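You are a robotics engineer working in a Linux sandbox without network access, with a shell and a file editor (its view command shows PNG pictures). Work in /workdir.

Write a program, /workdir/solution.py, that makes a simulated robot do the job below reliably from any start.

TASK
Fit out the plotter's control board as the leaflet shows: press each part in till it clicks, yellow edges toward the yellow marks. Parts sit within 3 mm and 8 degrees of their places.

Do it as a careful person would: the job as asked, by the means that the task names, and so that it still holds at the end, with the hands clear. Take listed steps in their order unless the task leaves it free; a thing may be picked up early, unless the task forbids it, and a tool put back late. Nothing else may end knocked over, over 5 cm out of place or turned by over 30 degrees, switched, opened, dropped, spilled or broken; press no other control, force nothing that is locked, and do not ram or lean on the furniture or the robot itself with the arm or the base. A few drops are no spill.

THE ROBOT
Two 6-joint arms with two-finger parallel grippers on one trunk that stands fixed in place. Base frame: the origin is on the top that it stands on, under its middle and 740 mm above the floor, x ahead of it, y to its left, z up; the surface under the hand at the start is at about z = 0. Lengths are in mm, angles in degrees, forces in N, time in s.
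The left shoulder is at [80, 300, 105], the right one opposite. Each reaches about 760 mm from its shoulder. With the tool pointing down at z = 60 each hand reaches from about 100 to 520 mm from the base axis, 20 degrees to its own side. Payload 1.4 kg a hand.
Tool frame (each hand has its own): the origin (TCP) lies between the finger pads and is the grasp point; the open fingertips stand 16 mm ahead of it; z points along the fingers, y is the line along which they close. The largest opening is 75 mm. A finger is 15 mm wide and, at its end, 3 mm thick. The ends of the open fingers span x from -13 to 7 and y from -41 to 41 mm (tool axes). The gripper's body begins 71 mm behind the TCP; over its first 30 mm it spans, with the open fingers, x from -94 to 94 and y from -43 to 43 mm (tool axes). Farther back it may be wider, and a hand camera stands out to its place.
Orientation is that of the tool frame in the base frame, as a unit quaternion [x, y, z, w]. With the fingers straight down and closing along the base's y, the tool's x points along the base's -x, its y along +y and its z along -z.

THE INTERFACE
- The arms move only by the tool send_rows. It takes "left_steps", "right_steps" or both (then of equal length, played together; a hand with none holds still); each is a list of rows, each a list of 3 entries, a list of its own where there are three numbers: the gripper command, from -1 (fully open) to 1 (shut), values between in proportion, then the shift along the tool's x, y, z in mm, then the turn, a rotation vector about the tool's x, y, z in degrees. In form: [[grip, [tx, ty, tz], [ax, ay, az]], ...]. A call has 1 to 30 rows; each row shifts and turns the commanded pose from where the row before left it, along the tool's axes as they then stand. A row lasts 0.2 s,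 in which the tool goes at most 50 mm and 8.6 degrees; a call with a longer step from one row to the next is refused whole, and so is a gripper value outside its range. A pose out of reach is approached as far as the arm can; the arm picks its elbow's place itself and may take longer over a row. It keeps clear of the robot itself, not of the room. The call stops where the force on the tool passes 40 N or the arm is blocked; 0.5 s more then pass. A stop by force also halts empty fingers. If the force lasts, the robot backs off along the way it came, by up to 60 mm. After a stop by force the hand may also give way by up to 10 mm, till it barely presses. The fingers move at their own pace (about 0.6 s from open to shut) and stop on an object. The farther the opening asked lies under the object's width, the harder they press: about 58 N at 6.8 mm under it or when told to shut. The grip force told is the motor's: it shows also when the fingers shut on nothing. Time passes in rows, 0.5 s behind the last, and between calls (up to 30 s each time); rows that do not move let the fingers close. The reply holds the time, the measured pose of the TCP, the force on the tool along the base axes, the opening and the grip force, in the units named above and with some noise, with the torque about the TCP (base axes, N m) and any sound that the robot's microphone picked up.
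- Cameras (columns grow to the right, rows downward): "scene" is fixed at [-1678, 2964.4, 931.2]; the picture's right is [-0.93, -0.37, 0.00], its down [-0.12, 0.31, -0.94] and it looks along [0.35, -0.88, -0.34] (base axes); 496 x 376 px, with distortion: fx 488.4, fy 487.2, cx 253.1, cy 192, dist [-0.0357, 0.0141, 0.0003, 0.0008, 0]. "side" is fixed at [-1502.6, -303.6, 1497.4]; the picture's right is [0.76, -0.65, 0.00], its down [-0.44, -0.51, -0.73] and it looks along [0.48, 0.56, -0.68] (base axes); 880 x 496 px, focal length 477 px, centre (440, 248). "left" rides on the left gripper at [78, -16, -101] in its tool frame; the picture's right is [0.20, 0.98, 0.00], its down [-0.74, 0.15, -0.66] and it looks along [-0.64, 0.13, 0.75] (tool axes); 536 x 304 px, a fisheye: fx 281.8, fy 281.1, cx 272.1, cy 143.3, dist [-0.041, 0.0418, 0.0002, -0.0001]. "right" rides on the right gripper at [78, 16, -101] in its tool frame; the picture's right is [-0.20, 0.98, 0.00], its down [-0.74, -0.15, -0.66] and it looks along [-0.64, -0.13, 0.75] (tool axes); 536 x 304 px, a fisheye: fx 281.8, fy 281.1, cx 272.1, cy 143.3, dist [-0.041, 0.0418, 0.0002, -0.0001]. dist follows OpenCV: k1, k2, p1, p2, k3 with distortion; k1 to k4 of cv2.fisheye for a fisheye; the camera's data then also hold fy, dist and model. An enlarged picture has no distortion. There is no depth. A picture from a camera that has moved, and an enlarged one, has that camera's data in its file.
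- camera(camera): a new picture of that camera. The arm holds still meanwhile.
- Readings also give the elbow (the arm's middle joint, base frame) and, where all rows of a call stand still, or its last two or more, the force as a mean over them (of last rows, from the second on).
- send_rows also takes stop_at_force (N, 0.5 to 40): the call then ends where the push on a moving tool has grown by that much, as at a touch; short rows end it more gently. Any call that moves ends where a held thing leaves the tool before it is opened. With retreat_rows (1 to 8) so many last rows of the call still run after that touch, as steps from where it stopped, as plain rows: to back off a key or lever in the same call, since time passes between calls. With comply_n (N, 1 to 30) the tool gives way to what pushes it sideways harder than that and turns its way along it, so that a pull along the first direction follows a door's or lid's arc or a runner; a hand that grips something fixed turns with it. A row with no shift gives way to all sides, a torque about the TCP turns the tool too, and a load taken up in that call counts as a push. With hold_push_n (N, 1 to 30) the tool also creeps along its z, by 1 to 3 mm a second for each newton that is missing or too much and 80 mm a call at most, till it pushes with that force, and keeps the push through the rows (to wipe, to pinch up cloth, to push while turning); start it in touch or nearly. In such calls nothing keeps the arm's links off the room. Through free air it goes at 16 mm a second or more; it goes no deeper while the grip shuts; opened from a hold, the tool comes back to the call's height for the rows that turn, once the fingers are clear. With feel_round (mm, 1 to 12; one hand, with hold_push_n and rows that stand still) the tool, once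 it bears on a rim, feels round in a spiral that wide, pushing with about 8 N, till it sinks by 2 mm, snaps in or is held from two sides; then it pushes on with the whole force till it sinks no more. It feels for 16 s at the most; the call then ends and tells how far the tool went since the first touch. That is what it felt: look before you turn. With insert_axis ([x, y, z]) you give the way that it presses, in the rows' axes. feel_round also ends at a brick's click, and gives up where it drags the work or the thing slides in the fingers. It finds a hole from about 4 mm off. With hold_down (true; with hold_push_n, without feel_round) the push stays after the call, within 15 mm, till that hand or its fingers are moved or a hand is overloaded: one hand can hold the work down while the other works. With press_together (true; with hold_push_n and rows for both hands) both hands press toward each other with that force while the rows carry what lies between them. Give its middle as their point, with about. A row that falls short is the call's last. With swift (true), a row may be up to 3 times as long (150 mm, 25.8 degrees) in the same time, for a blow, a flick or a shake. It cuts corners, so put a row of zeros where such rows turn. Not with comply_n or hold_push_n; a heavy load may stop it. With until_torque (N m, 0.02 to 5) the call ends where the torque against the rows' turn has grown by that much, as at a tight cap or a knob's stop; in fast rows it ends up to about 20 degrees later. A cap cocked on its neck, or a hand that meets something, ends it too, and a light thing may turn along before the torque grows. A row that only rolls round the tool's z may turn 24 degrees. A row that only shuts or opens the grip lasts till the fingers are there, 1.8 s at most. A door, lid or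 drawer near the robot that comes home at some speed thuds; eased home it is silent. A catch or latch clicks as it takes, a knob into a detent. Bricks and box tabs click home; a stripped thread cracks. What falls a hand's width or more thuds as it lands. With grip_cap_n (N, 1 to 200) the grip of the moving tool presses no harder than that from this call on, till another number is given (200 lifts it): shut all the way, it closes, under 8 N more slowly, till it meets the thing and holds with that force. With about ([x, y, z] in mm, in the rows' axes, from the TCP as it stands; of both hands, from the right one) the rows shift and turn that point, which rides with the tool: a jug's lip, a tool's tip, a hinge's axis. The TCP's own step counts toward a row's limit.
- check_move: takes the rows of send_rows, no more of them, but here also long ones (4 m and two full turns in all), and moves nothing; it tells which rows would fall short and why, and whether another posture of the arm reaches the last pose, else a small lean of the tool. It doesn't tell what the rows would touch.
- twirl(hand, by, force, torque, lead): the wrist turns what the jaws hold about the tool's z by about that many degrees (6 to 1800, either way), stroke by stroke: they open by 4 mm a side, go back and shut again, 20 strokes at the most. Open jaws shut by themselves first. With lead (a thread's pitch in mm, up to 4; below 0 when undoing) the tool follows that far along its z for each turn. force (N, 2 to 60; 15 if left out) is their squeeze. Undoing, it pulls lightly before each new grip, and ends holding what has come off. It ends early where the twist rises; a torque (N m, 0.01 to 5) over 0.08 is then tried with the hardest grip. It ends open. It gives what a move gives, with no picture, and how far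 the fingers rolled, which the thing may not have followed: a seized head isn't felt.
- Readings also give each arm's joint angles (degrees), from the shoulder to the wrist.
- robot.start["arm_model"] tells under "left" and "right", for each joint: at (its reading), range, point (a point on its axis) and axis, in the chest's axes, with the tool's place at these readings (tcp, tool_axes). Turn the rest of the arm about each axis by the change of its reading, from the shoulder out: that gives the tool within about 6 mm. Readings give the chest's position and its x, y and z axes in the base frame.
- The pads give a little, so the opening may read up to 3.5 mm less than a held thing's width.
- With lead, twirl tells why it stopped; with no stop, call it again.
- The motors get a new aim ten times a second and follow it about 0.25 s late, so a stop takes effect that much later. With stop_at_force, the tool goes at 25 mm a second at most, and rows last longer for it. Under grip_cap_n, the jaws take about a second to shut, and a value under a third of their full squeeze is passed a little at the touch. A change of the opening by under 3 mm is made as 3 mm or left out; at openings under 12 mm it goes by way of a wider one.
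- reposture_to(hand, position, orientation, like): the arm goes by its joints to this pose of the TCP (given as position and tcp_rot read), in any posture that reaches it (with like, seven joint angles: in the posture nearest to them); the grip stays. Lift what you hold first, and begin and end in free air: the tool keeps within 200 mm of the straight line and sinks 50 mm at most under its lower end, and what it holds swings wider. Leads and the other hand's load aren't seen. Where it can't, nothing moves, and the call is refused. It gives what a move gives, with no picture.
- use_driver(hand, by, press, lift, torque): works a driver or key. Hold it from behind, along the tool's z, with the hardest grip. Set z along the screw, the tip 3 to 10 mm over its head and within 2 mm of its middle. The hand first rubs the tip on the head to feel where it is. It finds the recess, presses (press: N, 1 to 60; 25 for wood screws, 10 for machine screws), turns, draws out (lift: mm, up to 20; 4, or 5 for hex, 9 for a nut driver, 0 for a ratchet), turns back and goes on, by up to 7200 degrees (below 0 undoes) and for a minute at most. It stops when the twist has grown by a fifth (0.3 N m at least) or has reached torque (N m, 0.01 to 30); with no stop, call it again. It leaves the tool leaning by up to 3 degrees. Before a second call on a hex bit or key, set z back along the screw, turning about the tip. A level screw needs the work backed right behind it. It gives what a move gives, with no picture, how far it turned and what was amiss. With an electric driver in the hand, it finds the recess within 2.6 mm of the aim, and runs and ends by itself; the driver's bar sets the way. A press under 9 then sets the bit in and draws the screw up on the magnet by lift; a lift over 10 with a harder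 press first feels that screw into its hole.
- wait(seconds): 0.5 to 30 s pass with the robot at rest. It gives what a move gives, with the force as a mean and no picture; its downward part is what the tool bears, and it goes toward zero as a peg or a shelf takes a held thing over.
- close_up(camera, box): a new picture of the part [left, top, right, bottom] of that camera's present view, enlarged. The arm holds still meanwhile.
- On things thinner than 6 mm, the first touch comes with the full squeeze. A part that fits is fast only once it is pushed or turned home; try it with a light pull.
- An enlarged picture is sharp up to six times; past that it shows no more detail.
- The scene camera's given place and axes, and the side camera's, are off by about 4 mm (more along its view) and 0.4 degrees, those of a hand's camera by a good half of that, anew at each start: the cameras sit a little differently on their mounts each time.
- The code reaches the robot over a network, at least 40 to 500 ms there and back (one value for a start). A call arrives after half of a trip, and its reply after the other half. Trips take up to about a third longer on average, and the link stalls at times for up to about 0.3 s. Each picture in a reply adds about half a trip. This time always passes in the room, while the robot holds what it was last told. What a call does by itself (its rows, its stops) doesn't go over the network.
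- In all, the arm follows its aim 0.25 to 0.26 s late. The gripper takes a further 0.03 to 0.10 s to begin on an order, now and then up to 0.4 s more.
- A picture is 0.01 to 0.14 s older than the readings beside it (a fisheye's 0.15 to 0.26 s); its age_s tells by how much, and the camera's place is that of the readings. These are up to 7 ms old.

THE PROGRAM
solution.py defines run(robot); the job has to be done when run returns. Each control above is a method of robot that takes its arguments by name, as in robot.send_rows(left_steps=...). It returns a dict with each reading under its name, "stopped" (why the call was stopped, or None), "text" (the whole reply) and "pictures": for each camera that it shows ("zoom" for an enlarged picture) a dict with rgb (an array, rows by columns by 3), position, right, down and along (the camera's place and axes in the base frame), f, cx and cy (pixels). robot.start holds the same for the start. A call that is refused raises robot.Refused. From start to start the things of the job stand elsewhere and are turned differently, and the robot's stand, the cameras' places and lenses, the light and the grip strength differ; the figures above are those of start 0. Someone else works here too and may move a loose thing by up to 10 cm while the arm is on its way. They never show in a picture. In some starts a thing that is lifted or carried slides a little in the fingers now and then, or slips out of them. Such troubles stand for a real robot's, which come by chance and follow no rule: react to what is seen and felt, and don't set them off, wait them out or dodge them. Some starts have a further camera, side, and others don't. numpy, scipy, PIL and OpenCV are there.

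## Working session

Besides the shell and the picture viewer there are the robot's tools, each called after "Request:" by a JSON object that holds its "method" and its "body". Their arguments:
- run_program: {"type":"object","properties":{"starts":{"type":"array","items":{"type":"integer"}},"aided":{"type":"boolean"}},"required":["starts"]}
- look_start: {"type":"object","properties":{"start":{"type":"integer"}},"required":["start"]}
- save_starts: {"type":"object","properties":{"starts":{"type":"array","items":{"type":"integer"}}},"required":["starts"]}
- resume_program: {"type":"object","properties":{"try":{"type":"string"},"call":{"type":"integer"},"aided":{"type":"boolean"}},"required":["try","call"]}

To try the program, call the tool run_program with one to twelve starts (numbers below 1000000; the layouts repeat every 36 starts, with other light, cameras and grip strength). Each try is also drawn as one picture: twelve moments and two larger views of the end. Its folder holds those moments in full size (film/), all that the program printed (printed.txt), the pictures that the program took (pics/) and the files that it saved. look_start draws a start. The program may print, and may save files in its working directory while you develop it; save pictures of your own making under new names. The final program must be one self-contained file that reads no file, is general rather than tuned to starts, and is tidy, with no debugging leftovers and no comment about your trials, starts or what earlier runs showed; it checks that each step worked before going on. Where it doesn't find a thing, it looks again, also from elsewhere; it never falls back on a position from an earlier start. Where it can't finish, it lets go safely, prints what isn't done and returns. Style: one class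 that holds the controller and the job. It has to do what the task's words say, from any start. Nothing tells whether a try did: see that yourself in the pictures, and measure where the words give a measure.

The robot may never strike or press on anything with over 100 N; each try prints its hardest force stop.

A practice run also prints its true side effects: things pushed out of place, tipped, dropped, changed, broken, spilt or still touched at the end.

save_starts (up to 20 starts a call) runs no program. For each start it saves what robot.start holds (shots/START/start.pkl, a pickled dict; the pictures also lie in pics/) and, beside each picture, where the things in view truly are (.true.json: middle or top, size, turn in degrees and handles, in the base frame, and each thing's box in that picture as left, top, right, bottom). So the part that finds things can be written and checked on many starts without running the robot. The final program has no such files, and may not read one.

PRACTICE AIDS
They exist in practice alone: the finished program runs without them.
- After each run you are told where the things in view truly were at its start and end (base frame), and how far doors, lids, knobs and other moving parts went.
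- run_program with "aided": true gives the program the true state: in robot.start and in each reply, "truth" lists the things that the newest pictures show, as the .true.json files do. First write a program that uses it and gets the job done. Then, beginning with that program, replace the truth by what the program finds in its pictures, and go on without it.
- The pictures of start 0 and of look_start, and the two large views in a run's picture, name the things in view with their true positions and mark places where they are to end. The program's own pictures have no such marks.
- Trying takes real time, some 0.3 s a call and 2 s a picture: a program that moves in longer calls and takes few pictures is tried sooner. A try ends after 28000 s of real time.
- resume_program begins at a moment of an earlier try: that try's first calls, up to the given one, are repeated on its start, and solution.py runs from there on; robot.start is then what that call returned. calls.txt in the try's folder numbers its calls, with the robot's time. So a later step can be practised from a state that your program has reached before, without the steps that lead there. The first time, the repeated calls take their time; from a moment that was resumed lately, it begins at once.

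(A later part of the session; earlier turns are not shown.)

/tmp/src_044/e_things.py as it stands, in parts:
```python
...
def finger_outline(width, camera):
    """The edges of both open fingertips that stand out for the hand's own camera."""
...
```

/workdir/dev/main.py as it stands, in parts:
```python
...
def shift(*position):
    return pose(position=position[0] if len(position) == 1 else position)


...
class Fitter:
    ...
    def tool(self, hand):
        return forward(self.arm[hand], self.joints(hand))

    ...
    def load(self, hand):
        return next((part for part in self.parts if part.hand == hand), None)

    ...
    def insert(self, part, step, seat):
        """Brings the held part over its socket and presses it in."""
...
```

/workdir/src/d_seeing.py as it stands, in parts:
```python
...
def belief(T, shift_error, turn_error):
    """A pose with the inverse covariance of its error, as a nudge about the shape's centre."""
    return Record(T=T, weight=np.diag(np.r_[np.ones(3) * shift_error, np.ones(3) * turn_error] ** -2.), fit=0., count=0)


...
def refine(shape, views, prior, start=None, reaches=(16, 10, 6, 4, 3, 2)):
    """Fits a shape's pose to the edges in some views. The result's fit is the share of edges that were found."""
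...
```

View /tmp/a.png

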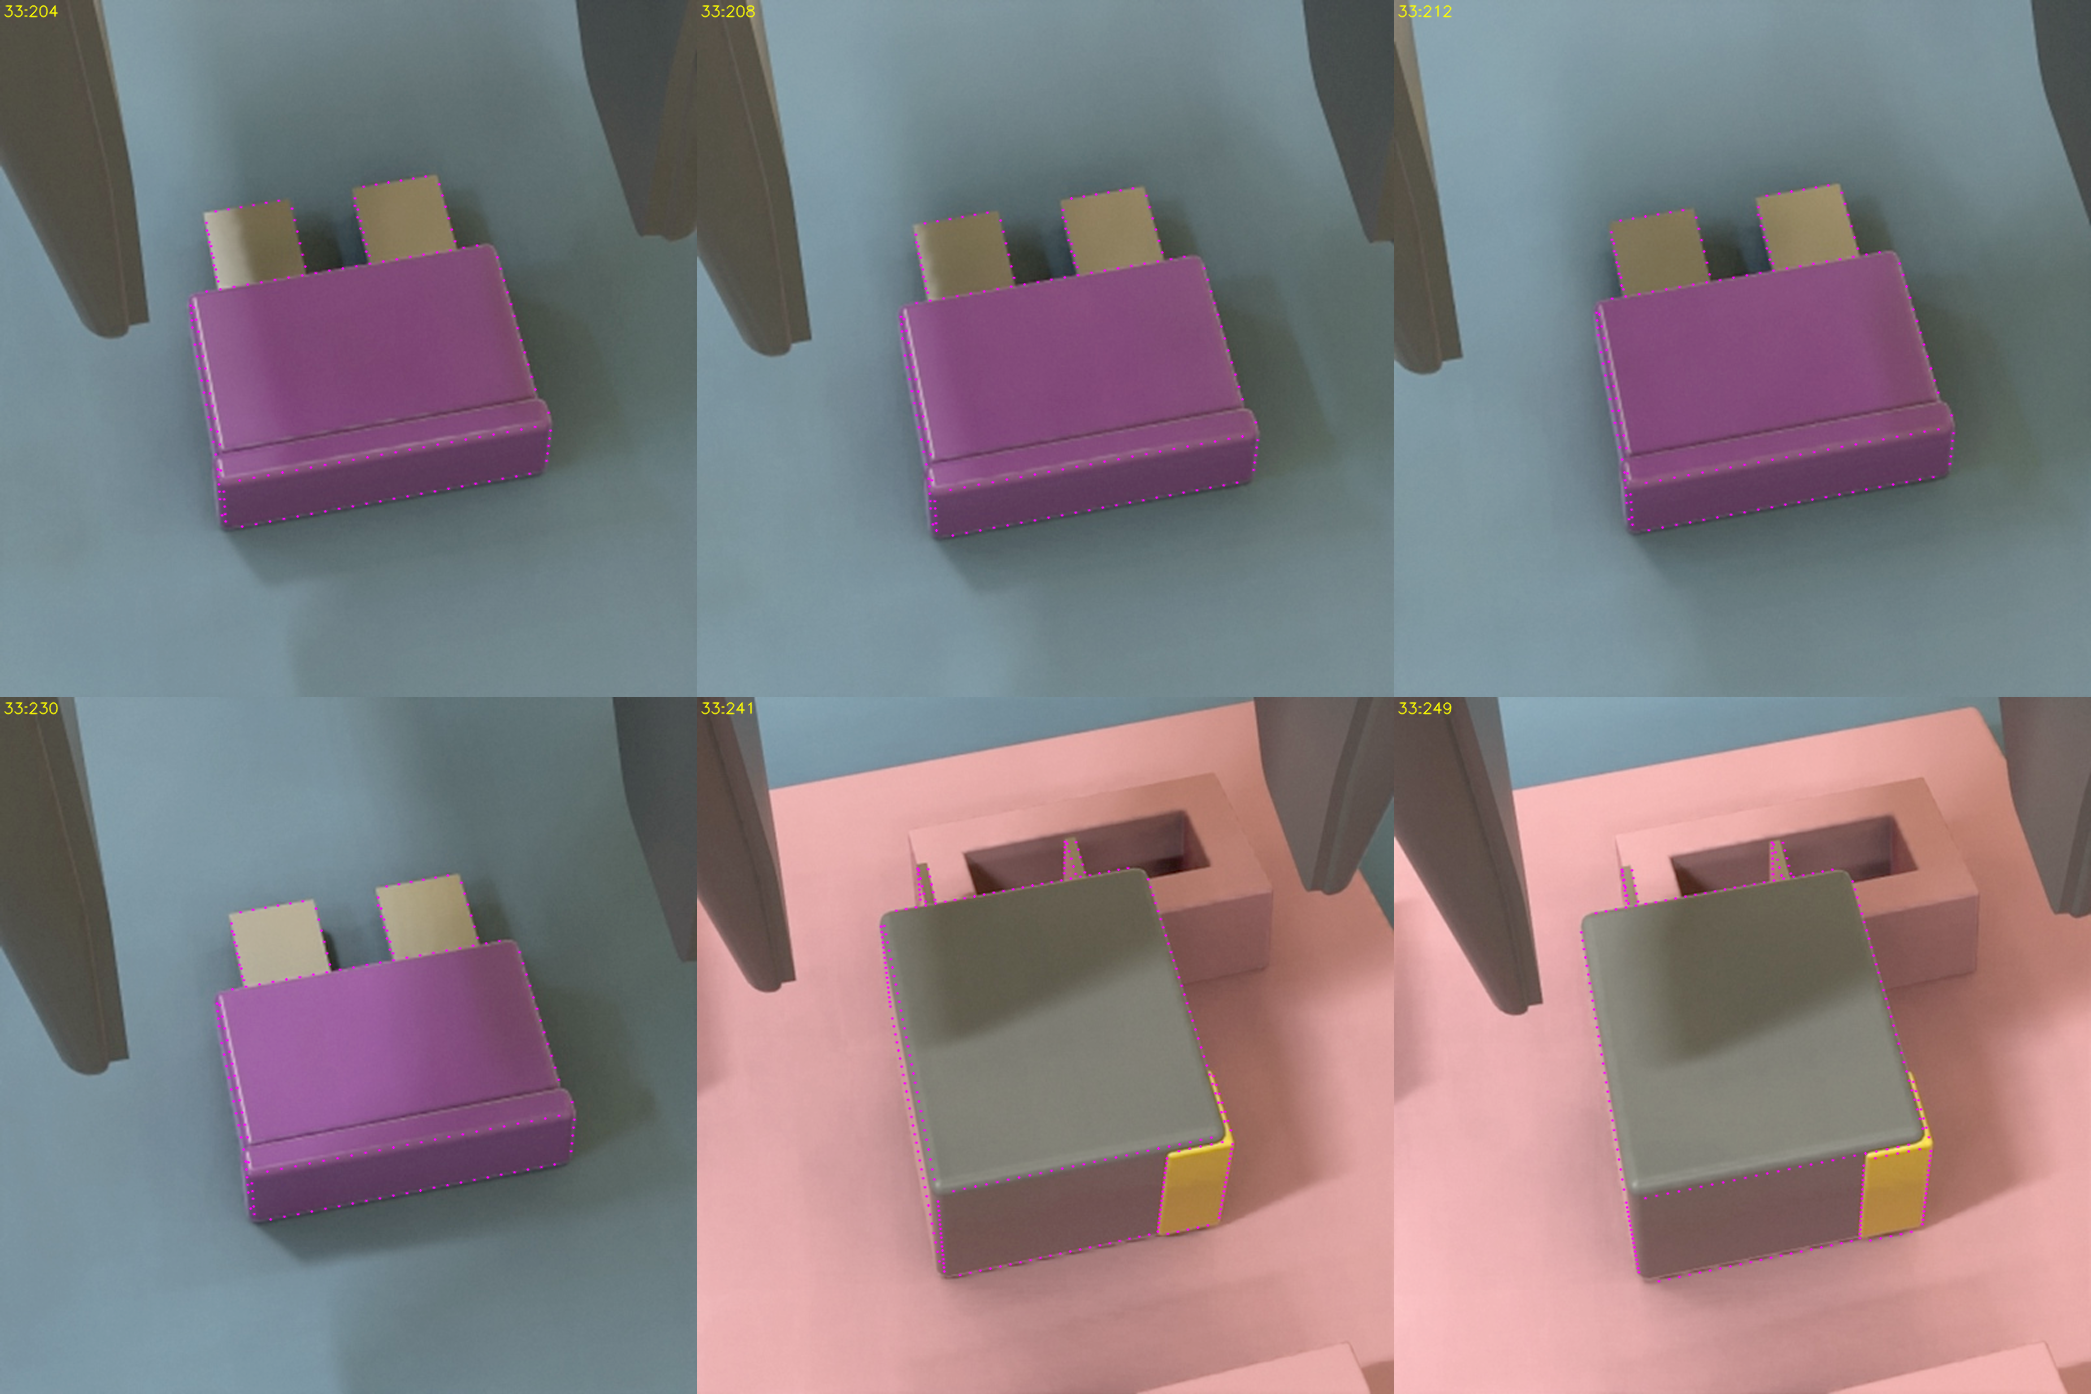

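```bash
cd /workdir/dev; grep -n "def finger_outline" -A16 ../src/e_things.py | cut -c1-170; grep -n "def refine" -A62 ../src/d_seeing.py | cut -c1-170; cat > /tmp/m2.py <<'E'
import sys; sys.path.insert(0,'/workdir/dev')
from tp import *
d='/workdir/runs/047_start33'
for n in (1,2):
    v=load(d+'/view%03d.pkl'%n); v.cache={}; fingers=finger_outline(v.width,v.mount[:3,3]); t=time.time()
    fits=[(refine(fingers,[v],belief(v.tool,3,.15),v.tool@shift(.75*a-.65*c,b,.65*a+.75*c),(10,8,5,3,2,2)),a,b,c) for a in range(-9,10,2) for b in range(-9,10,2) for c in (0,)]
    fits.sort(key=lambda x:-x[0].fit); print(time.time()-t)
    for f,a,b,c in fits[:5]: print(n,'%.2f'%f.fit,a,b,c,(inv(v.tool)@f.T)[:3,3].round(1))
E
python3 /tmp/m2.py
```

```text
132:def finger_outline(width, camera):
133-    """The edges of both open fingertips that stand out for the hand's own camera."""
134-    ends = np.array([((6.6, 3.37, 12.8), (6.6, 7.77, -12)), ((6.6, 7.77, -12), (6.6, 13.5, -25.7)),
135-                     ((6.6, 0, 14.8), (6.6, 1, 14.8)), ((6.6, 1.5, 15.56), (6.6, 2.2, 15.56)),
136-                     ((6.6, 0, 14.8), (-4.9, 0, 14.8)), ((-4.9, 0, 14.8), (-26.2, 0, -11.2))])
137-    a, b = np.repeat(ends + (0, width / 2, 0), 8, 0).swapaxes(0, 1)
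138-    point, tangent = a + (b - a) * np.tile(np.linspace(.15, .85, 8), len(ends))[:, None], unit(b - a)
139-    index = np.arange(2 * len(point))
140-    return Record(centre=camera, lines=Record(index=index, point=np.r_[point, point * (1, -1, 1)],
141-                                              tangent=np.r_[tangent, tangent * (1, -1, 1)], inner=index, outer=index + 1))
142-
143-
144-@lru_cache(None)
145-def leaflet_shape():
146-    """The leaflet's frame has its origin at the middle of its foot, and y up the sheet."""
147-    return make_shape([block('white', 420, (0, 297), (-1, 0))], 6.)
148-
95:def refine(shape, views, prior, start=None, reaches=(16, 10, 6, 4, 3, 2)):
96-    """Fits a shape's pose to the edges in some views. The result's fit is the share of edges that were found."""
97-    T = prior.T if start is None else start
98-    for reach in reaches:
99-        rows = []
100-        for view in views:
101-            lines = seen_outline(shape, T, view)
102-            if len(lines.index) > 5:
103-                points = carry(T, lines.point)
104-                offset, strength, rate = find_edges(view, points, lines.tangent @ T[:3, :3].T, reach)
105-                turning = np.radians(np.cross(points - carry(T, shape.centre), rate))
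106-                rows.append(np.c_[offset, strength, np.where(lines.inner == lines.outer, .4, 1), rate, turning])
107-        if not rows:
108-            return Record(T=T, weight=prior.weight, fit=0., count=0)
109-        rows = np.concatenate(rows)
110-        (offset, strength, trust), J = rows[:, :3].T, rows[:, 3:]
111-        drift, step = difference(prior.T, T, shape.centre), np.zeros(6)
112-        for _ in range(5):
113-            w = strength * trust / (1 + ((offset - J @ step) / (.4 * reach)) ** 2) ** 2 / reach ** 2
114-            weight = (J.T * w) @ J + prior.weight
115-            step = np.linalg.solve(weight, (J.T * w) @ offset + prior.weight @ drift)
116-        T = nudge(T, step, shape.centre)
117-    fit = np.average(strength * np.exp(-.5 * ((offset - J @ step) / np.maximum(1.5, .2 * norm(J[:, :3]))) ** 2), weights=trust)
118-    return Record(T=T, weight=weight, fit=float(fit), count=len(offset))
119-
120-
121-def edge_field(view, blur):
122-    """The edges at each pixel, as the cosine and sine of twice the angle across them."""
123-    if 'edges' not in view.cache:
124-        dx, dy = (cv2.Sobel(contrast(view, 1.), -1, *order) / 8 for order in ((1, 0), (0, 1)))
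125-        view.cache['edges'] = np.dstack([dx * dx - dy * dy, 2 * dx * dy]).reshape(*dx.shape[:2], 2, 3).sum(3)
126-        view.cache['edges'] /= (dx * dx + dy * dy).sum(2, keepdims=True) + .04
127-    return cv2.GaussianBlur(view.cache['edges'], (0, 0), blur)
128-
129-
130-def hunt(shape, view, prior, size=1500, keep=3):
131-    """Like refine, for a pose that may be so far off that the nearest edges are the wrong ones."""
132-    lines, random = seen_outline(shape, prior.T, view), np.random.default_rng(0)
133-    if len(lines.index) < 20:
134-        return refine(shape, [view], prior)
135-    pick = random.permutation(len(lines.index))[:220]
136-    points, tangents = carry(prior.T, lines.point[pick]), lines.tangent[pick] @ prior.T[:3, :3].T
137-    uv = project(view, points)
138-    rate = np.stack([project(view, carry(nudge(prior.T, .1 * step, shape.centre), lines.point[pick])) - uv for step in np.eye(6)]) / .1
139-    along = unit(project(view, points + .1 * tangents) - uv)
140-    trust = np.where(lines.inner == lines.outer, .4, 1)[pick]
141-    wanted = np.c_[along[:, 1] ** 2 - along[:, 0] ** 2, -2 * along.prod(1)] * (trust / trust.sum())[:, None]
142-    across = (rate * along[:, ::-1] * (-1, 1)).sum(2)
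143-    metric = across @ across.T / len(pick)
144-    steps = random.normal(size=(2 * size, 6)) @ np.linalg.cholesky(np.linalg.inv(prior.weight)).T
145-    for blur in (6, 5, 4, 3, 2.2, 1.5):
146-        field = sample(edge_field(view, blur), uv.astype('f4') + np.tensordot(steps.astype('f4'), rate.astype('f4'), 1))
147-        score = field.reshape(len(steps), -1) @ wanted.ravel() - .004 * (steps @ prior.weight * steps).sum(1)
148-        best = []
149-        for step in steps[np.argsort(-score)[:200]]:
150-            if len(best) < 10 and all((step - other) @ metric @ (step - other) > 20 for other in best):
151-                best.append(step)
152-        noise = random.normal(size=(size, 6)) @ np.linalg.cholesky(np.linalg.inv(8 * metric / blur ** 2 + prior.weight)).T
153-        steps = np.r_[best, np.array(best)[(len(best) * random.random(size) ** 1.5).astype(int)] + noise]
154-    return max((refine(shape, [view], prior, nudge(prior.T, step, shape.centre), (5, 3, 2, 2)) for step in best[:keep]),
155-               key=lambda found: found.fit)
156-
157-
0.3786489963531494
1 0.47 -9 -1 0 [ 0.3  1.2 -0.4]
1 0.47 -3 7 0 [ 0.3  1.2 -0.4]
1 0.47 5 9 0 [ 0.3  1.2 -0.4]
1 0.47 1 7 0 [ 0.3  1.2 -0.4]
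1 0.47 9 -9 0 [ 0.3  1.2 -0.4]
0.37274169921875
2 0.49 5 -7 0 [ 1.  -4.1 -0.9]
2 0.49 1 -5 0 [ 1.  -4.1 -0.9]
2 0.49 -9 -5 0 [ 1.  -4.1 -1. ]
2 0.49 3 -3 0 [ 1.  -4.1 -0.9]
2 0.49 -7 -9 0 [ 1.  -4.1 -0.9]
```

```bash
cd /workdir; ls src dev | head -80; wc -l src/*.py; cat solution.py; nproc; free -g
```

```text
dev:
P.pkl
__pycache__
adopt.py
an1.py
an2.py
an3.py
an4.py
an5.py
an6.py
board.pkl
board2.pkl
boardobs.pkl
bundle.py
byname.py
calib.py
colfit.py
colours.py
crop.py
dry.py
dv.py
ed.py
ex.py
exp_insert.py
exp_stroke.py
exp_stuck.py
faces.py
fit_controller.pkl
fit_display.pkl
fit_fuse.pkl
fit_knob.pkl
fit_motor.pkl
fit_power.pkl
fit_relay.pkl
fit_stepper.pkl
fitb3.py
fitb4.py
fitboard.py
fitboard2.py
fitp2.py
fitparts.py
full.py
harness.py
holderobs.pkl
ins.py
kin.py
label.py
labels.pkl
labels2.pkl
main.py
mounts.pkl
mv.py
pairs.py
parts0.py
parts1.py
rect.py
run_full.py
run_steps.py
run_survey.py
samples.pkl
search0.py
show.py
singles.py
states
stiff.py
sum.py
survey_sel.py
sv.py
t1.py
t10.py
t11.py
t12.py
t2.py
t3.py
t4.py
t5.py
t6.py
t7.py
t8.py
t9.py
   296 src/a_geom.py
   100 src/b_shape.py
     6 src/build.py
    37 src/c_view.py
   196 src/d_seeing.py
   155 src/e_things.py
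   222 src/g_search.py
   112 src/h_grasp.py
   142 src/i_jam.py
   233 src/m_arm.py
   140 src/n_look.py
   209 src/o_survey.py
   297 src/p_parts.py
   113 src/p_stuck.py
   244 src/q_fit.py
     2 src/z_run.py
  2504 total
import sys; sys.path.insert(0,'/workdir/dev')
from harness import *
run=fresh(limit=7500,patience=14)
2
               total        used        free      shared  buff/cache   available
Mem:               3           0           2           0           1           3
Swap:              0           0           0
```

```bash
cd /workdir; cat src/n_look.py
```

```text
    # ------------------------------------------------------------ the cameras

    def eye(self, hand):
        return self.tool(hand) @ self.mount[hand]

    def picture(self, hand, target=None, radius=0.):
        """The hand camera's whole view, or a close-up of a ball round the target."""
        if target is None:
            picture = self.robot.camera(camera=hand)['pictures'][hand]
        else:
            point = carry(inv(self.eye(hand)), target)
            half = np.clip(self.lens[hand].focal[0] * radius / norm(point), 36, HEIGHT / 2)
            middle = np.clip(pixels(self.lens[hand], point), half, self.lens[hand].size - half)
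            picture = self.robot.close_up(camera=hand, box=np.r_[middle - half, middle + half].tolist())['pictures']['zoom']
        view = Record(hand=hand, rgb=picture['rgb'], lens=lens_of(picture), width=self.width(hand), gain=self.gain[hand],
                      joints=self.joints(hand), cache={},
                      blockers=np.r_[gripper_solids(hand, 0)[:9], self.arm_solids(OTHER[hand]), self.arm_solids(hand)[-1:], FIXED[:3]])
        return self.update(view)

    def update(self, view):
        """Places a view by the latest calibration."""
        view.tool = forward(self.arm[view.hand], view.joints)
        view.blockers[:9] = placed(view.tool, gripper_solids(view.hand, round(view.width, 1))[:9])
        view.eye = view.tool @ self.mount[view.hand]
        return view

    def postures(self, hand, eyes):
        """The free joint angles that put the camera at some of these poses."""
        joints = backward(self.arm[hand], eyes @ inv(self.mount[hand]))
        joints = joints[slack(self.arm[hand], joints) > 4][:300]
        return joints[self.clearance(hand, joints, self.surroundings(hand), 45) > 12]

    def vantages(self, hand, target, distance, heights=(35, 80), count=1500, pan=0):
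        """Free joint angles at which the camera has the target well before its fingers, or by up to pan to one side."""
        height, bearing, roll, aside = self.random.uniform((heights[0], 0, 0, -pan), (heights[1], 360, 360, pan), (count, 4)).T
        return self.postures(hand, shift(target) @ turn(2, bearing) @ turn(1, 90 + height) @ shift(0, 0, -distance)
                             @ turn(2, roll) @ turn(1, aside) @ turn(0, -14))

    def sees(self, hand, joints, points):
        """Which points the camera has in plain view at these joint angles."""
        eye = forward(self.arm[hand], joints) @ self.mount[hand]
        local = carry(inv(eye), points)
        seen = (local[:, 2] > 50) & within(self.lens[hand], pixels(self.lens[hand], local), 5)
        solids = np.r_[self.arm_solids(hand, joints)[[*range(9), -1]], FIXED, [self.leaflet], self.arm_solids(OTHER[hand])[8:]]
        seen[seen] = ~hidden(eye[:3, 3], points[seen], solids, 2)
        return seen

    # ------------------------------------------------------------ calibration

    def calibrate_mount(self, hand):
        """Finds where the camera sits on the hand from the look of the open fingers."""
        self.set_width(hand, OPEN)
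        view = self.picture(hand, carry(self.tool(hand), 5 * Z), 56)
        fingers = finger_outline(view.width, self.mount[hand][:3, 3])
        fit = max((refine(fingers, [view], belief(view.tool, 3, .15), view.tool @ shift(.75 * a, b, .65 * a), (10, 8, 5, 3, 2, 2))
                   for a in (-3, -1, 1, 3) for b in (-3, -1, 1, 3)), key=lambda found: found.fit)
        if fit.fit > .55:
            self.mount[hand] = inv(fit.T) @ view.eye
        return fit.fit > .55

    def note_board(self, view, board):
        """Takes a sight of the board into the arms' errors and the board's place."""
        self.sightings.append((view.hand, view.joints, inv(view.eye) @ board))
        seen = {hand: [s for s in self.sightings if s[0] == hand] for hand in SIDE}

        def misfit(x):
            errors = []
            for hand, own in zip(SIDE, x[3:].reshape(2, -1)):
                errors.append((own - USUAL_ERRORS) / ERROR_SPREAD)
                if seen[hand]:
                    _, joints, boards = map(np.array, zip(*seen[hand]))
                    boards = forward(arm_model(hand, own), joints) @ self.mount[hand] @ boards
                    errors.append((difference(boards, shift(*x[:2], BOARD_TOP) @ turn(2, x[2])) / np.repeat([1, .22], 3)).ravel())
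            return np.concatenate(errors)

        guess = np.r_[board[:2, 3], twist(board)[2], self.arm['left'].errors, self.arm['right'].errors]
        x = least_squares(misfit, guess, loss='soft_l1', f_scale=2, max_nfev=15, x_scale='jac').x
        self.board = shift(*x[:2], BOARD_TOP) @ turn(2, x[2])
        self.leaflet = placed(self.board, LEAFLET_ZONE)
        self.arm = {hand: arm_model(hand, own) for hand, own in zip(SIDE, x[3:].reshape(2, -1))}
        self.update(view)

    def sight_board(self, view, spreads):
        """Looks for the board in a view, and learns from it if it shows well."""
        shape = board_shape()
        for angle in (0, 0, 0) if self.sightings else (0, 40, -40, 0, 20, -20, 55, -55):
            start = swarm(*top_tints(shape, M.pcb), [view], self.board @ turn(2, angle), spreads, self.random, size=2000, rounds=8)
            found = refine(shape, [view], belief(start, 30, 10), reaches=(8, 6, 4, 3, 2, 2))
            if found.fit > .58 and found.count > 600:
                self.note_board(view, found.T)
                return True
        return False

    def draw_in(self, hand):
        """Takes a hand up and back before the arm turns, as nothing is known yet of what is round it."""
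        self.anchor(hand)
        self.follow(hand, np.array([np.r_[self.joints(hand)[0], PARKED[1:]], PARKED]))

    def look_out(self, hand):
        """Takes a first look at the board, from between the arms if it shows from there."""
        for heading in (0, 20, -20, -35):
            joints = LOOKOUT + (heading, 0, 0, 0, 0, 0)
            if heading >= 0 or self.clearance(hand, joints, self.furniture()) > 0:
                self.travel(hand, joints)
                self.overviews.append(self.picture(hand))
                if self.sight_board(self.overviews[-1], (25, 25, 12, 3, 3, 4) if self.sightings else (50, 150, 10, 2, 2, 8)):
                    return True
        self.park(hand)
        return False

    def calibrate_arm(self, hand):
        """Looks at the board from postures that are unlike each other."""
        self.park(OTHER[hand])
        for distance in (270, 210, 300, 200, 260, 240, 280, 330):
            earlier = np.array([joints for by, joints, _ in self.sightings if by == hand])
            options = self.vantages(hand, self.board[:3, 3], distance)
            if len(earlier) < 5 and len(options):
                novelty = norm((options[:, None] - earlier) * (1, 1, 1, 1, 1, .4)).min(1)
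                with suppress(Setback):
                    self.travel(hand, options[np.argmax(novelty - 15 * self.effort(hand, options))])
                    self.overviews.append(self.picture(hand, self.board[:3, 3], 150))
                    self.sight_board(self.overviews[-1], (6, 6, 5, 1, 1, 1))
                    self.overviews[-1].cache.clear()
                    if distance > 250:
                        self.overviews.append(self.picture(hand))
        self.park(hand)

    def calibrate(self):
        for hand in SIDE:
            mounted = self.calibrate_mount(hand)
            self.draw_in(hand)
            if not mounted:
                self.calibrate_mount(hand)
        waiting = list(SIDE)
        for hand in 2 * waiting:
            if hand in waiting and self.look_out(hand):
                self.calibrate_arm(hand)
                waiting.remove(hand)
        if waiting:
            raise Setback('the board is not to be seen')
```

```bash
cd /workdir; cat src/o_survey.py; cat src/q_fit.py
```

```text
    # ------------------------------------------------------------ finding things

    def loose(self):
        return [part for part in self.parts if not part.hand and part.step is None]

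    def forget(self, part):
        self.parts = [other for other in self.parts if other is not part]

    def lying(self, but=None):
        """The solids of the parts that no hand holds."""
        return np.concatenate([np.zeros((0, FACES, 4)), *(placed(part.T, part.shape.solids) for part in self.parts
                                                          if part is not but and not part.hand)])

    def things(self, but=None):
        """The solids of all that lies on the bench."""
        return np.concatenate([placed(self.board, board_shape().solids), self.lying(but),
                               *(placed(T, holder_shape(number).solids) for number, T in self.holders.items())])

    def masked(self, view, but=None, with_board=True):
        """The view with the board and all parts but one as things that may hide others."""
        held = [placed(self.tool(part.hand) @ part.held, part.shape.solids) for part in self.parts if part.hand and part is not but]
        board = placed(self.board @ shift(-3 * Z), board_shape().solids[:int(with_board)])
        return Record(**{**vars(view), 'blockers': np.concatenate([view.blockers, self.lying(but), board, *held])})

    def place_leaflet(self, views):
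        guess = self.board @ shift(0, 215, -BOARD_TOP) @ turn(0, 64)
        start = swarm(*leaflet_tints(), views, guess, (100, 30, 1, .3, .3, 6), self.random, self.board, 1200, 8)
        found = refine(leaflet_shape(), views, belief(start, (15, 15, 1), (.3, .3, 4)), reaches=(8, 6, 4, 3, 2))
        if found.fit > .35 and found.count > 150:
            self.leaflet = placed(found.T, cuboid((-215, -5, -130), (215, 302, 4)))
        return found.fit > .5 and found.count > 150

    def place_holder(self, number, views):
        shape = holder_shape(number)
        guess = self.holders.get(number, self.board @ shift(540 * number - 270, 0, -BOARD_TOP))
        views = [view for view in views if shows(view, guess[None, :3, 3] + grid((-40, 40), (-60, 60), (5,))).sum() > 1][-4:]
        if not views:
            return False
        start = swarm(*top_tints(shape, M.pink), views, guess, (40, 40, 1, .2, .2, 14), self.random, size=1000)
        found = refine(shape, views, belief(start, (10, 10, 1), (.3, .3, 5)), reaches=(6, 4, 3, 2))
        if found.fit > .4 and found.count > 300:
            self.holders[number] = shift(*found.T[:2, 3], 0) @ turn(2, twist(found.T)[2])
        return found.fit > .5 and found.count > 300

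    def spots(self):
        """Where the middle of a part may be, and how likely that is."""
        spots, (x, y, _) = carry(self.board, SPOTS).astype('f4'), np.abs(SPOTS).T
        for T in self.holders.values():
            spots[(np.abs(carry(inv(T), spots)[:, :2]) < (88, 60)).all(1), 2] += 10
        spots[(x < 112) & (y < 75), 2] += BOARD_TOP
        reach = np.hypot(spots[:, 0] - 60, np.abs(spots[:, 1]) - 300)
        return spots, (reach < 720) * (gap(spots, FIXED) > -8) * np.exp(-.5 * (x / 420) ** 2 - (y / 270) ** 4)

    def overlook(self, wanted, enlarged):
        """Takes a wide picture of the spots that are wanted most, or its two halves enlarged."""
        spots, best = self.spots()[0], (0, None, None)
        points = spots[self.random.choice(len(spots), 250, p=wanted / wanted.sum())]
        for hand in SIDE:
            targets = points[self.random.integers(len(points), size=1500)]
            bearing, roll, height, distance, aside = self.random.uniform((0, 0, 50, 280, -30), (360, 360, 90, 420, 30), (1500, 5)).T
            eyes = shift(targets) @ turn(2, bearing) @ turn(1, 90 + height) @ shift(-distance[:, None] * Z) @ turn(2, roll)
            for joints in self.postures(hand, eyes @ turn(1, aside * enlarged) @ turn(0, -10))[:40]:
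                eye = (forward(self.arm[hand], joints) @ self.mount[hand])[:3, 3]
                gain = self.sees(hand, joints, points[norm(points - eye) < 1.8 * eye[2]]).sum() / (12 + self.effort(hand, joints))
                best = max(best, (gain, hand, joints), key=lambda option: option[0])
        _, hand, joints = best
        if hand is None:
            raise Setback('there is no place to look from')
        self.park(OTHER[hand])
        self.travel(hand, joints)
        if enlarged:
            return [self.picture(hand, carry(self.eye(hand), np.array([x, 0., 300])), 300) for x in (-130, 130)]
        return [self.picture(hand)]

    def view_cost(self, hand, joints, point, earlier):
        """How badly a point shows from a posture; also when that is too much like earlier lines of sight."""
        sight = point - (forward(self.arm[hand], joints) @ self.mount[hand])[:3, 3]
        alike = max((unit(sight) @ unit(point - eye) for eye in earlier), default=0)
        hidden_share = 1 - self.sees(hand, joints, point + grid((-22, 22), (-22, 22), (8,))).mean()
        return 40 * hidden_share + max(norm(sight) - 240, 0) / 15 + 40 * max(unit(sight)[2] + .62, 0) + 60 * max(alike - .75, 0)

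    def face(self, point, earlier=()):
        """Brings a camera to where it sees a point well, unless one is there. Returns its hand."""
        options = [(self.view_cost(hand, self.joints(hand), point, earlier), hand, None) for hand in SIDE]
        if min(options)[0] < 4:
            return min(options)[1]
        for (pan, count), hand, distance in itertools.product(((0, 500), (40, 8000)), SIDE, (205, 270, 340)):
            if pan and min(option[0] for option in options) < 25:
                break
            postures = self.vantages(hand, point, distance, (42, 75), count, pan)
            for joints in postures[np.argsort(self.effort(hand, postures) + self.random.uniform(0, 2, len(postures)))[:14]]:
                options.append((self.view_cost(hand, joints, point, earlier) + self.effort(hand, joints) + 1, hand, joints))
        _, hand, joints = min(options, key=lambda option: option[0])
        if joints is not None:
            self.park(OTHER[hand])
            self.travel(hand, joints)
        return hand

    def plausible(self, kind, found, view):
        """Whether a fitted pose is one in which a part may lie, rather than a likeness on the leaflet or the robot."""
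        shape, eye = part_shape(kind), view.eye[:3, 3]
        centre, rays = carry(found.T, shape.centre), carry(found.T, shape.corners) - eye
        masks = (hidden(eye, eye + rays * (eye[2] / -rays[:, 2:]), self.leaflet[None], 2).mean() > .6
                 or hidden(eye, centre[None], self.furniture(), -4)[0])
        return found.good and -9 < lowest(shape, found.T) < 36 and (found.score > 1.15 or not masks)

    def examine(self, point, kinds, earlier):
        """Takes a close look at a clue. Returns the part that is there, if any, and where the camera was."""
        view = self.masked(self.picture(self.face(point, earlier), point, 42))
        places = {kind: densest(kind, view, point) for kind in kinds}
        for guesses in [(kind, point) for kind in kinds], [(kind, place) for kind, place in places.items() if norm(place - point) > 8]:
            fits = [(kind, hypotheses(kind, view, place)[0]) for kind, place in guesses]
            for kind, found in sorted(fits, key=lambda entry: -entry[1].score)[:1]:
                part = new_part(kind, found.T)
                if self.plausible(kind, found, view) and gap(middle(part), self.lying()) > 2:
                    note(part, found, view, part)
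                    self.parts.append(part)
                    return part, view.eye[:3, 3]
        return None, view.eye[:3, 3]

    def study(self, part):
        """Looks at a part from other sides, till two views agree on its pose. Forgets it if it isn't there."""
        eyes = [part.view.eye[:3, 3]]
        for _ in range(3):
            view = self.masked(self.picture(self.face(middle(part), eyes), middle(part), part.shape.radius + 16), part)
            eyes.append(view.eye[:3, 3])
            fresh = hypotheses(part.kind, view, middle(part))[:3] + [rated(part.shape, view, part.T, 3, 4)]
            new, old = max(((new, rated(part.shape, part.view, new.T, 3, 3)) for new in fresh),
                           key=lambda pair: pair[0].score + pair[1].score)
            if self.plausible(part.kind, new, view):
                first, part.yellow = (old, part.view) if old.good else (new, view), 1.
                note(part, *first, belief(new.T, 30, 30))
                if old.good:
                    note(part, new, view, loosened(part, 1.5, .5))
                    part.sure = True
                    return
        self.forget(part)

    def missing(self):
        return Counter(kind for kind, _, _ in STEPS) - Counter(part.kind for part in self.parts)

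    def leads(self, sheets, least):
        """The spots where missing parts seem to be, each with the kinds that it may be."""
        spots, chance = self.spots()
        maps = {kind: clue_map(sheets, kind) * (chance > 0) for kind in self.missing()}
        for part in self.parts:
            for values in maps.values():
                values[norm(spots[:, :2] - middle(part)[:2]) < part.shape.radius * (.6 if part.sure else 1.2)] = 0
        for point, kinds, _ in self.misses:
            for kind in maps.keys() & kinds:
                maps[kind][norm(spots - point) < 20] *= .55
        leads = []
        for kind, values in maps.items():
            k = values.argmax()
            if values[k] > least:
                leads.append((spots[k].astype(float), [other for other in maps if maps[other][k] >= .6 * values[k]], values[k]))
        return leads

    def nearness(self, point, earlier=()):
        return min(self.view_cost(hand, self.joints(hand), point, earlier) for hand in SIDE)

    def search(self, around=None, rounds=16):
        """Looks over the bench till all parts are found, first of all round a given point.
        Where some stay missing, half of the false leads are kept in mind for the next search."""
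        spots, chance = self.spots()
        if around is not None:
            chance = chance * (.02 + np.exp(-.5 * (norm(spots - around) / 70) ** 2))
        views, self.overviews = [self.update(view) for view in self.overviews], []
        furniture = [partial(self.place_holder, number) for number in (0, 1)] + [self.place_leaflet] * bool(views)
        sheets, seen = [], np.zeros(len(spots))
        for count in range(rounds):
            if count or not views:
                with suppress(Setback):
                    views += self.overlook(chance * .15 ** seen, count > 5)
            wide = [view for view in views if view.lens.bend is not None]
            furniture = [place for place in furniture if not (wide and place(wide))]
            for view in views[len(sheets):]:
                sheets.append(chart(view, self.spots()[0], self.board, np.r_[FIXED[3:], [self.leaflet - (0, 0, 0, 6)]]))
                strike(sheets[-1], self.lying())
                seen[sheets[-1].index] += 1
            while sheets and self.follow_lead(sheets, max(.4 - .035 * count, .1)):
                pass
            if not self.missing():
                self.misses = []
                return
        self.misses = self.misses[::2]

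    def follow_lead(self, sheets, least):
        """Takes the handiest close look that is due. Tells whether there was one."""
        looks = [(self.nearness(point) - 10 * strength, point, kinds, None) for point, kinds, strength in self.leads(sheets, least)]
        looks += [(self.nearness(middle(part), [part.view.eye[:3, 3]]), middle(part), None, part) for part in self.loose() if not part.sure]
        if not looks:
            return False
        _, point, kinds, part = min(looks, key=lambda look: look[0])
        try:
            if part:
                self.study(part)
                if part.sure:
                    for sheet in sheets:
                        strike(sheet, placed(part.T, part.shape.solids))
                else:
                    self.misses.append((point, [part.kind], part.view.eye[:3, 3]))
            else:
                found, eye = self.examine(point, kinds, [eye for other, _, eye in self.misses if norm(other - point) < 25])
                self.misses.append((point, [] if found else kinds, eye))
        except Setback:
            self.forget(part)
            self.misses.append((point, list(KINDS), point + Z))
        return True
    # ------------------------------------------------------------ fitting parts

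    def watch(self, part, T):
        """Brings the other camera to where it sees the held part at T, across the line of sight of the hand's own.
        Returns the hands whose cameras have it in view."""
        hand, other, point = part.hand, OTHER[part.hand], carry(T, part.shape.centre)
        low, high = backward(self.arm[hand], shift(np.outer((0, 30), Z)) @ T @ inv(part.held))
        postures = np.array([low, high, low - 30 * jacobian(self.arm[hand], low) @ Z / STIFFNESS])
        arm, raised = self.arm_solids(hand, low), self.arm_solids(hand, high)
        own, corners = unit(point - carry(T @ inv(part.held), self.mount[hand][:3, 3])), carry(T, part.shape.corners)
        options = np.concatenate([self.vantages(other, point, distance, (18, 60), 2500) for distance in (215, 270, 340, 420)])
        options = options[(self.clearance(other, options, np.r_[arm, raised]) > 32) & (apart(other, options, postures) > 30)]
        eyes, solids = (forward(self.arm[other], options) @ self.mount[other])[:, :3, 3], np.r_[arm, near(self.lying(), point, 60)]
        cost = 30 * (unit(point - eyes) @ own) ** 2 + norm(point - eyes) / 30 + self.effort(other, options)
        best = np.argsort(cost)[:120]
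        cost = cost[best] + [40 * hidden(eye, corners, solids, -.5).mean() for eye in eyes[best]]
        for k in best[np.argsort(cost)[:3]]:
            with suppress(Setback):
                self.travel(other, options[k])
                return hand, other
        return hand,

    def sight_socket(self, hand, seat):
        """A close look at a socket, and the board's place as this hand finds it."""
        view = self.picture(hand, carry(self.board @ seat, 12 * Z), 62)
        masked = self.masked(view, with_board=False)
        found = refine(board_shape(), [masked], belief(self.board, 2.5, .4), reaches=(14, 10, 6, 4, 3, 2))
        if found.fit < .5:
            found = hunt(board_shape(), masked, belief(self.board, 4, .6))
        if found.fit < .45:
            raise Setback('the socket is not to be seen')
        return view, found.T

    def on_board(self, view, board, part):
        """The view with the board and the other parts as things that may hide this one."""
        view = self.masked(view, part, False)
        view.blockers = np.r_[view.blockers, near(placed(board, board_shape().solids), middle(part), 45)]
        return view

    def sight_fit(self, part, seat, hands, doubt=1):
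        """Finds with these hands' cameras how the part sits in the fingers, and where its seat is for the hand that has it."""
        (own, board), views = self.sight_socket(part.hand, seat), []
        for hand in hands[1:]:
            with suppress(Setback):
                other, seen = self.sight_socket(hand, seat)
                other.eye = board @ inv(seen) @ other.eye
                views.append(other)
        known = belief(own.tool @ part.held, doubt, 1.5 * doubt)
        part.T = known.T
        views = [self.on_board(view, board, part) for view in (own, *views)]
        found = refine(part.shape, views, known, reaches=(8, 5, 3, 2, 2))
        if doubt > 1 or found.fit < .6:
            for first, second in itertools.permutations(views * 2 if len(views) == 1 else views):
                start = hunt(part.shape, second, loosened(hunt(part.shape, first, known), 1.5, 1.5)).T
                found = max(found, refine(part.shape, views, known, start, (5, 3, 2, 2)), key=lambda each: each.fit)
        if found.fit < .45:
            raise Setback('the part does not sit in the fingers as it should')
        part.T = found.T
        same = all(right_way_round(part, part.T, view) for view in views)
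        part.held = inv(own.tool) @ part.T
        if not same:
            raise Setback('the part is the wrong way round')
        return board @ seat

    def land(self, part, goal, drifts, tolerance):
        """Sets the held part on its socket's rim, again and again till it comes to stand right above the goal.
        Each aim allows for the drifts that there were before."""
        hand, foot, rim = part.hand, part.held[:3, 3], KINDS[part.kind].shoulder
        for count in range(16):
            aim = nudge(shift(rim * Z) @ goal @ inv(part.held), -np.mean(drifts, 0) * (1, 1, 0, 1, 1, 1), foot)
            rise = carry(aim, foot)[2] + 3 - carry(self.tool(hand), foot)[2]
            self.follow(hand, backward(self.arm[hand], np.array([shift(rise * Z) @ self.tool(hand), shift(3 * Z) @ aim, aim])))
            self.bear(hand, self.joints(hand), -6 * Z, 2)
            drifts.append(difference(self.tool(hand), aim, foot))
            part.T = self.tool(hand) @ part.held
            if astray(part, goal) < tolerance + .04 * count:
                return

    def press(self, hand):
        """Presses straight down, ever harder, till there is a click."""
        start = self.tool(hand)
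        for force in np.unique(np.minimum((14, 22, 28, 34), strength(self.arm[hand], self.joints(hand)))):
            joints = backward(self.arm[hand], shift((self.tool(hand) - start)[2, 3] * Z) @ start)
            if not self.bear(hand, joints, -force * Z, 4) or self.clicked:
                break
        self.anchor(hand)

    def insert(self, part, step, seat):
        """Brings the held part over its socket and presses it in."""
        hand, rim, goal = part.hand, KINDS[part.kind].shoulder, self.board @ seat
        self.park(OTHER[hand])
        self.travel(hand, backward(self.arm[hand], shift(0, 0, headroom(part.shape, goal)) @ goal @ inv(part.held)))
        self.check_hold(part)
        if not self.inspect(hand, part, (1, .4, 1, 1, 3, 1)):
            raise Setback('the part is the wrong way round')
        hands = self.watch(part, shift(0, 0, rim) @ goal)
        self.glide(hand, shift(0, 0, rim + 14) @ goal @ inv(part.held))
        goal, self.clicked = self.sight_fit(part, seat, hands, 2), False
        aim, aside, presses = shift(0, 0, rim + 3) @ goal @ inv(part.held), np.zeros(2), 0
        self.glide(hand, aim, 5)
        drifts = [difference(self.tool(hand), aim, part.held[:3, 3])]
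        for count in range(12):
            self.land(part, shift(*aside, 0) @ goal, drifts, .5 if count else .8)
            goal = self.sight_fit(part, seat, hands)
            if astray(part, shift(*aside, 0) @ goal) < .75 + .06 * count or entered(part, goal):
                self.press(hand)
                goal = goal if self.clicked else self.sight_fit(part, seat, hands, 2)
                if self.clicked or presses and entered(part, goal):
                    self.let_go(part)
                    return self.confirm(part, step, seat)
                presses += 1
                aside = (.3 + .15 * presses) * unit(self.random.normal(0, .4, 2) - (part.T - goal)[:2, 3])
            if presses > 5:
                break
        self.lift(hand, HOVER)
        raise Setback(f'the {part.kind} does not go in')

    def confirm(self, part, step, seat):
        """Looks whether a part that has clicked sits home in its socket. Otherwise it counts as loose, to be taken anew."""
        eyes = []
        for _ in range(4 * self.clicked):
            view, board = self.sight_socket(self.face(middle(part), eyes), seat)
            found = rated(part.shape, self.on_board(view, board, part), board @ seat @ shift(Z), (.5, .5, 2), 3)
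            error = inv(board @ seat) @ found.T
            if found.good and norm(error[:3, 3]) < 2.5 and error[2, 2] > np.cos(np.radians(6)):
                part.T, part.step = self.board @ seat, step
                return
            eyes.append(view.eye[:3, 3])
        raise Setback(f'the {part.kind} does not sit in its socket')

    # ------------------------------------------------------------ the job

    def in_the_way(self, goal, part):
        """A loose part that lies too near to where another is to go."""
        corners = carry(goal, np.r_[part.shape.corners, [part.shape.centre]])
        return next((other for other in self.loose() if other is not part
                     and min(gap(corners, placed(other.T, other.shape.solids)).min(),
                             gap(carry(other.T, other.shape.corners), placed(goal, part.shape.solids)).min()) < 12), None)

    def deliver(self, part, step):
        """Makes the next move with a held part: fits it, or gets a better hold for that."""
        seats, way = seats_of(*STEPS[step]), one_way(inv(part.held), part.width + .8)
        part.moves += 1
        if part.moves > 6:
            return self.set_aside(part)
        goals = self.board @ seats
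        direct = self.placing(part.hand, part, way, goals)[:, 0] + 25 * part.misses
        if direct.min() > 45:
            relays = self.relays(part, goals, 800)
            costs = self.prospects(part.hand, part, way, goals, relays)[1][0]
            if costs.min(initial=np.inf) < direct.min() and self.pass_on(part, relays[OTHER[part.hand]], costs):
                return
        if direct.min() > 100:
            return self.set_aside(part)
        part.misses += 1
        self.insert(part, step, seats[direct.argmin()])

    def fetch(self, choice, goals):
        """Takes the handiest of some parts for a goal. Where none can be brought there, moves one to a better place."""
        for count, places in (60, goals), (250, goals), (60, self.resting_places(choice[0], 12)):
            relays = self.relays(choice[0], places, count)
            (_, hand, way), part = min(((self.pickup(part, places, relays, count), part) for part in choice), key=lambda plan: plan[0][0])
            if hand and self.setbacks % 5 < 4:
                return self.take(hand, part, way)
        self.setbacks += 1
        self.shove(part)

    def advance(self, step):
        """Makes the next move toward one of the leaflet's steps."""
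        kind, goals = STEPS[step][0], self.board @ seats_of(*STEPS[step])
        held = next((part for part in self.parts if part.hand), None)
        choice = [part for part in self.loose() if part.kind == kind]
        stuck = [part for part in self.loose() if self.jammed(part)]
        if held:
            wanted = held.kind == kind and not self.in_the_way(goals[0], held)
            return self.deliver(held, step) if wanted else self.set_aside(held)
        if stuck:
            return self.ease(min(stuck, key=lambda part: way_out(part.kind, inv(self.board) @ part.T)))
        if not choice:
            self.search()
            raise Setback(f'no {kind} is to be found')
        other = self.in_the_way(goals[0], new_part(kind, goals[0]))
        if other and other.kind != kind:
            return self.fetch([other], self.resting_places(other, 12))
        self.fetch([other] if other else choice, goals)

    def recover(self):
        """Lifts the hands clear and looks again for the parts that are in doubt."""
        for hand in SIDE:
            if hand in self.unsure:
                self.anchor(hand)
            rise = CRUISE + 10 - self.tool(hand)[2, 3]
            if rise > 12:
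                with suppress(Setback):
                    self.lift(hand, rise)
        doubtful = [part for part in self.loose() if not part.sure]
        for part in doubtful:
            self.forget(part)
        for part in doubtful:
            with suppress(Setback):
                found = self.examine(np.minimum(middle(part), (np.inf, np.inf, 30)), [part.kind], ())[0]
                if found:
                    self.study(found)
        if doubtful and self.missing():
            self.search(middle(doubtful[0]))

    def accomplish(self, step):
        """Works toward a step till it is done, and tries anew after setbacks."""
        self.setbacks = 0
        for _ in range(200):
            if any(part.step == step for part in self.parts):
                return
            try:
                self.recover()
                self.advance(step)
            except self.troubles:
                self.setbacks += 1
                if self.setbacks > 20:
                    raise
        raise Setback(f'the {STEPS[step][0]} gets no nearer to its socket')

    def finish(self):
        """Leaves the hands empty and clear."""
        for _ in range(3):
            with suppress(*self.troubles):
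                for part in self.parts:
                    if part.hand:
                        self.set_aside(part)
        for hand in SIDE:
            for _ in range(3):
                with suppress(*self.troubles):
                    self.park(hand)

    def work(self):
        try:
            self.calibrate()
            self.search()
            for step in range(len(STEPS)):
                self.accomplish(step)
        except self.troubles as trouble:
            print('Stopped:', trouble)
        self.finish()
        for step in sorted(set(range(len(STEPS))) - {part.step for part in self.parts}):
            print(f'Not done: step {step + 1}, the {STEPS[step][0]}.')
```

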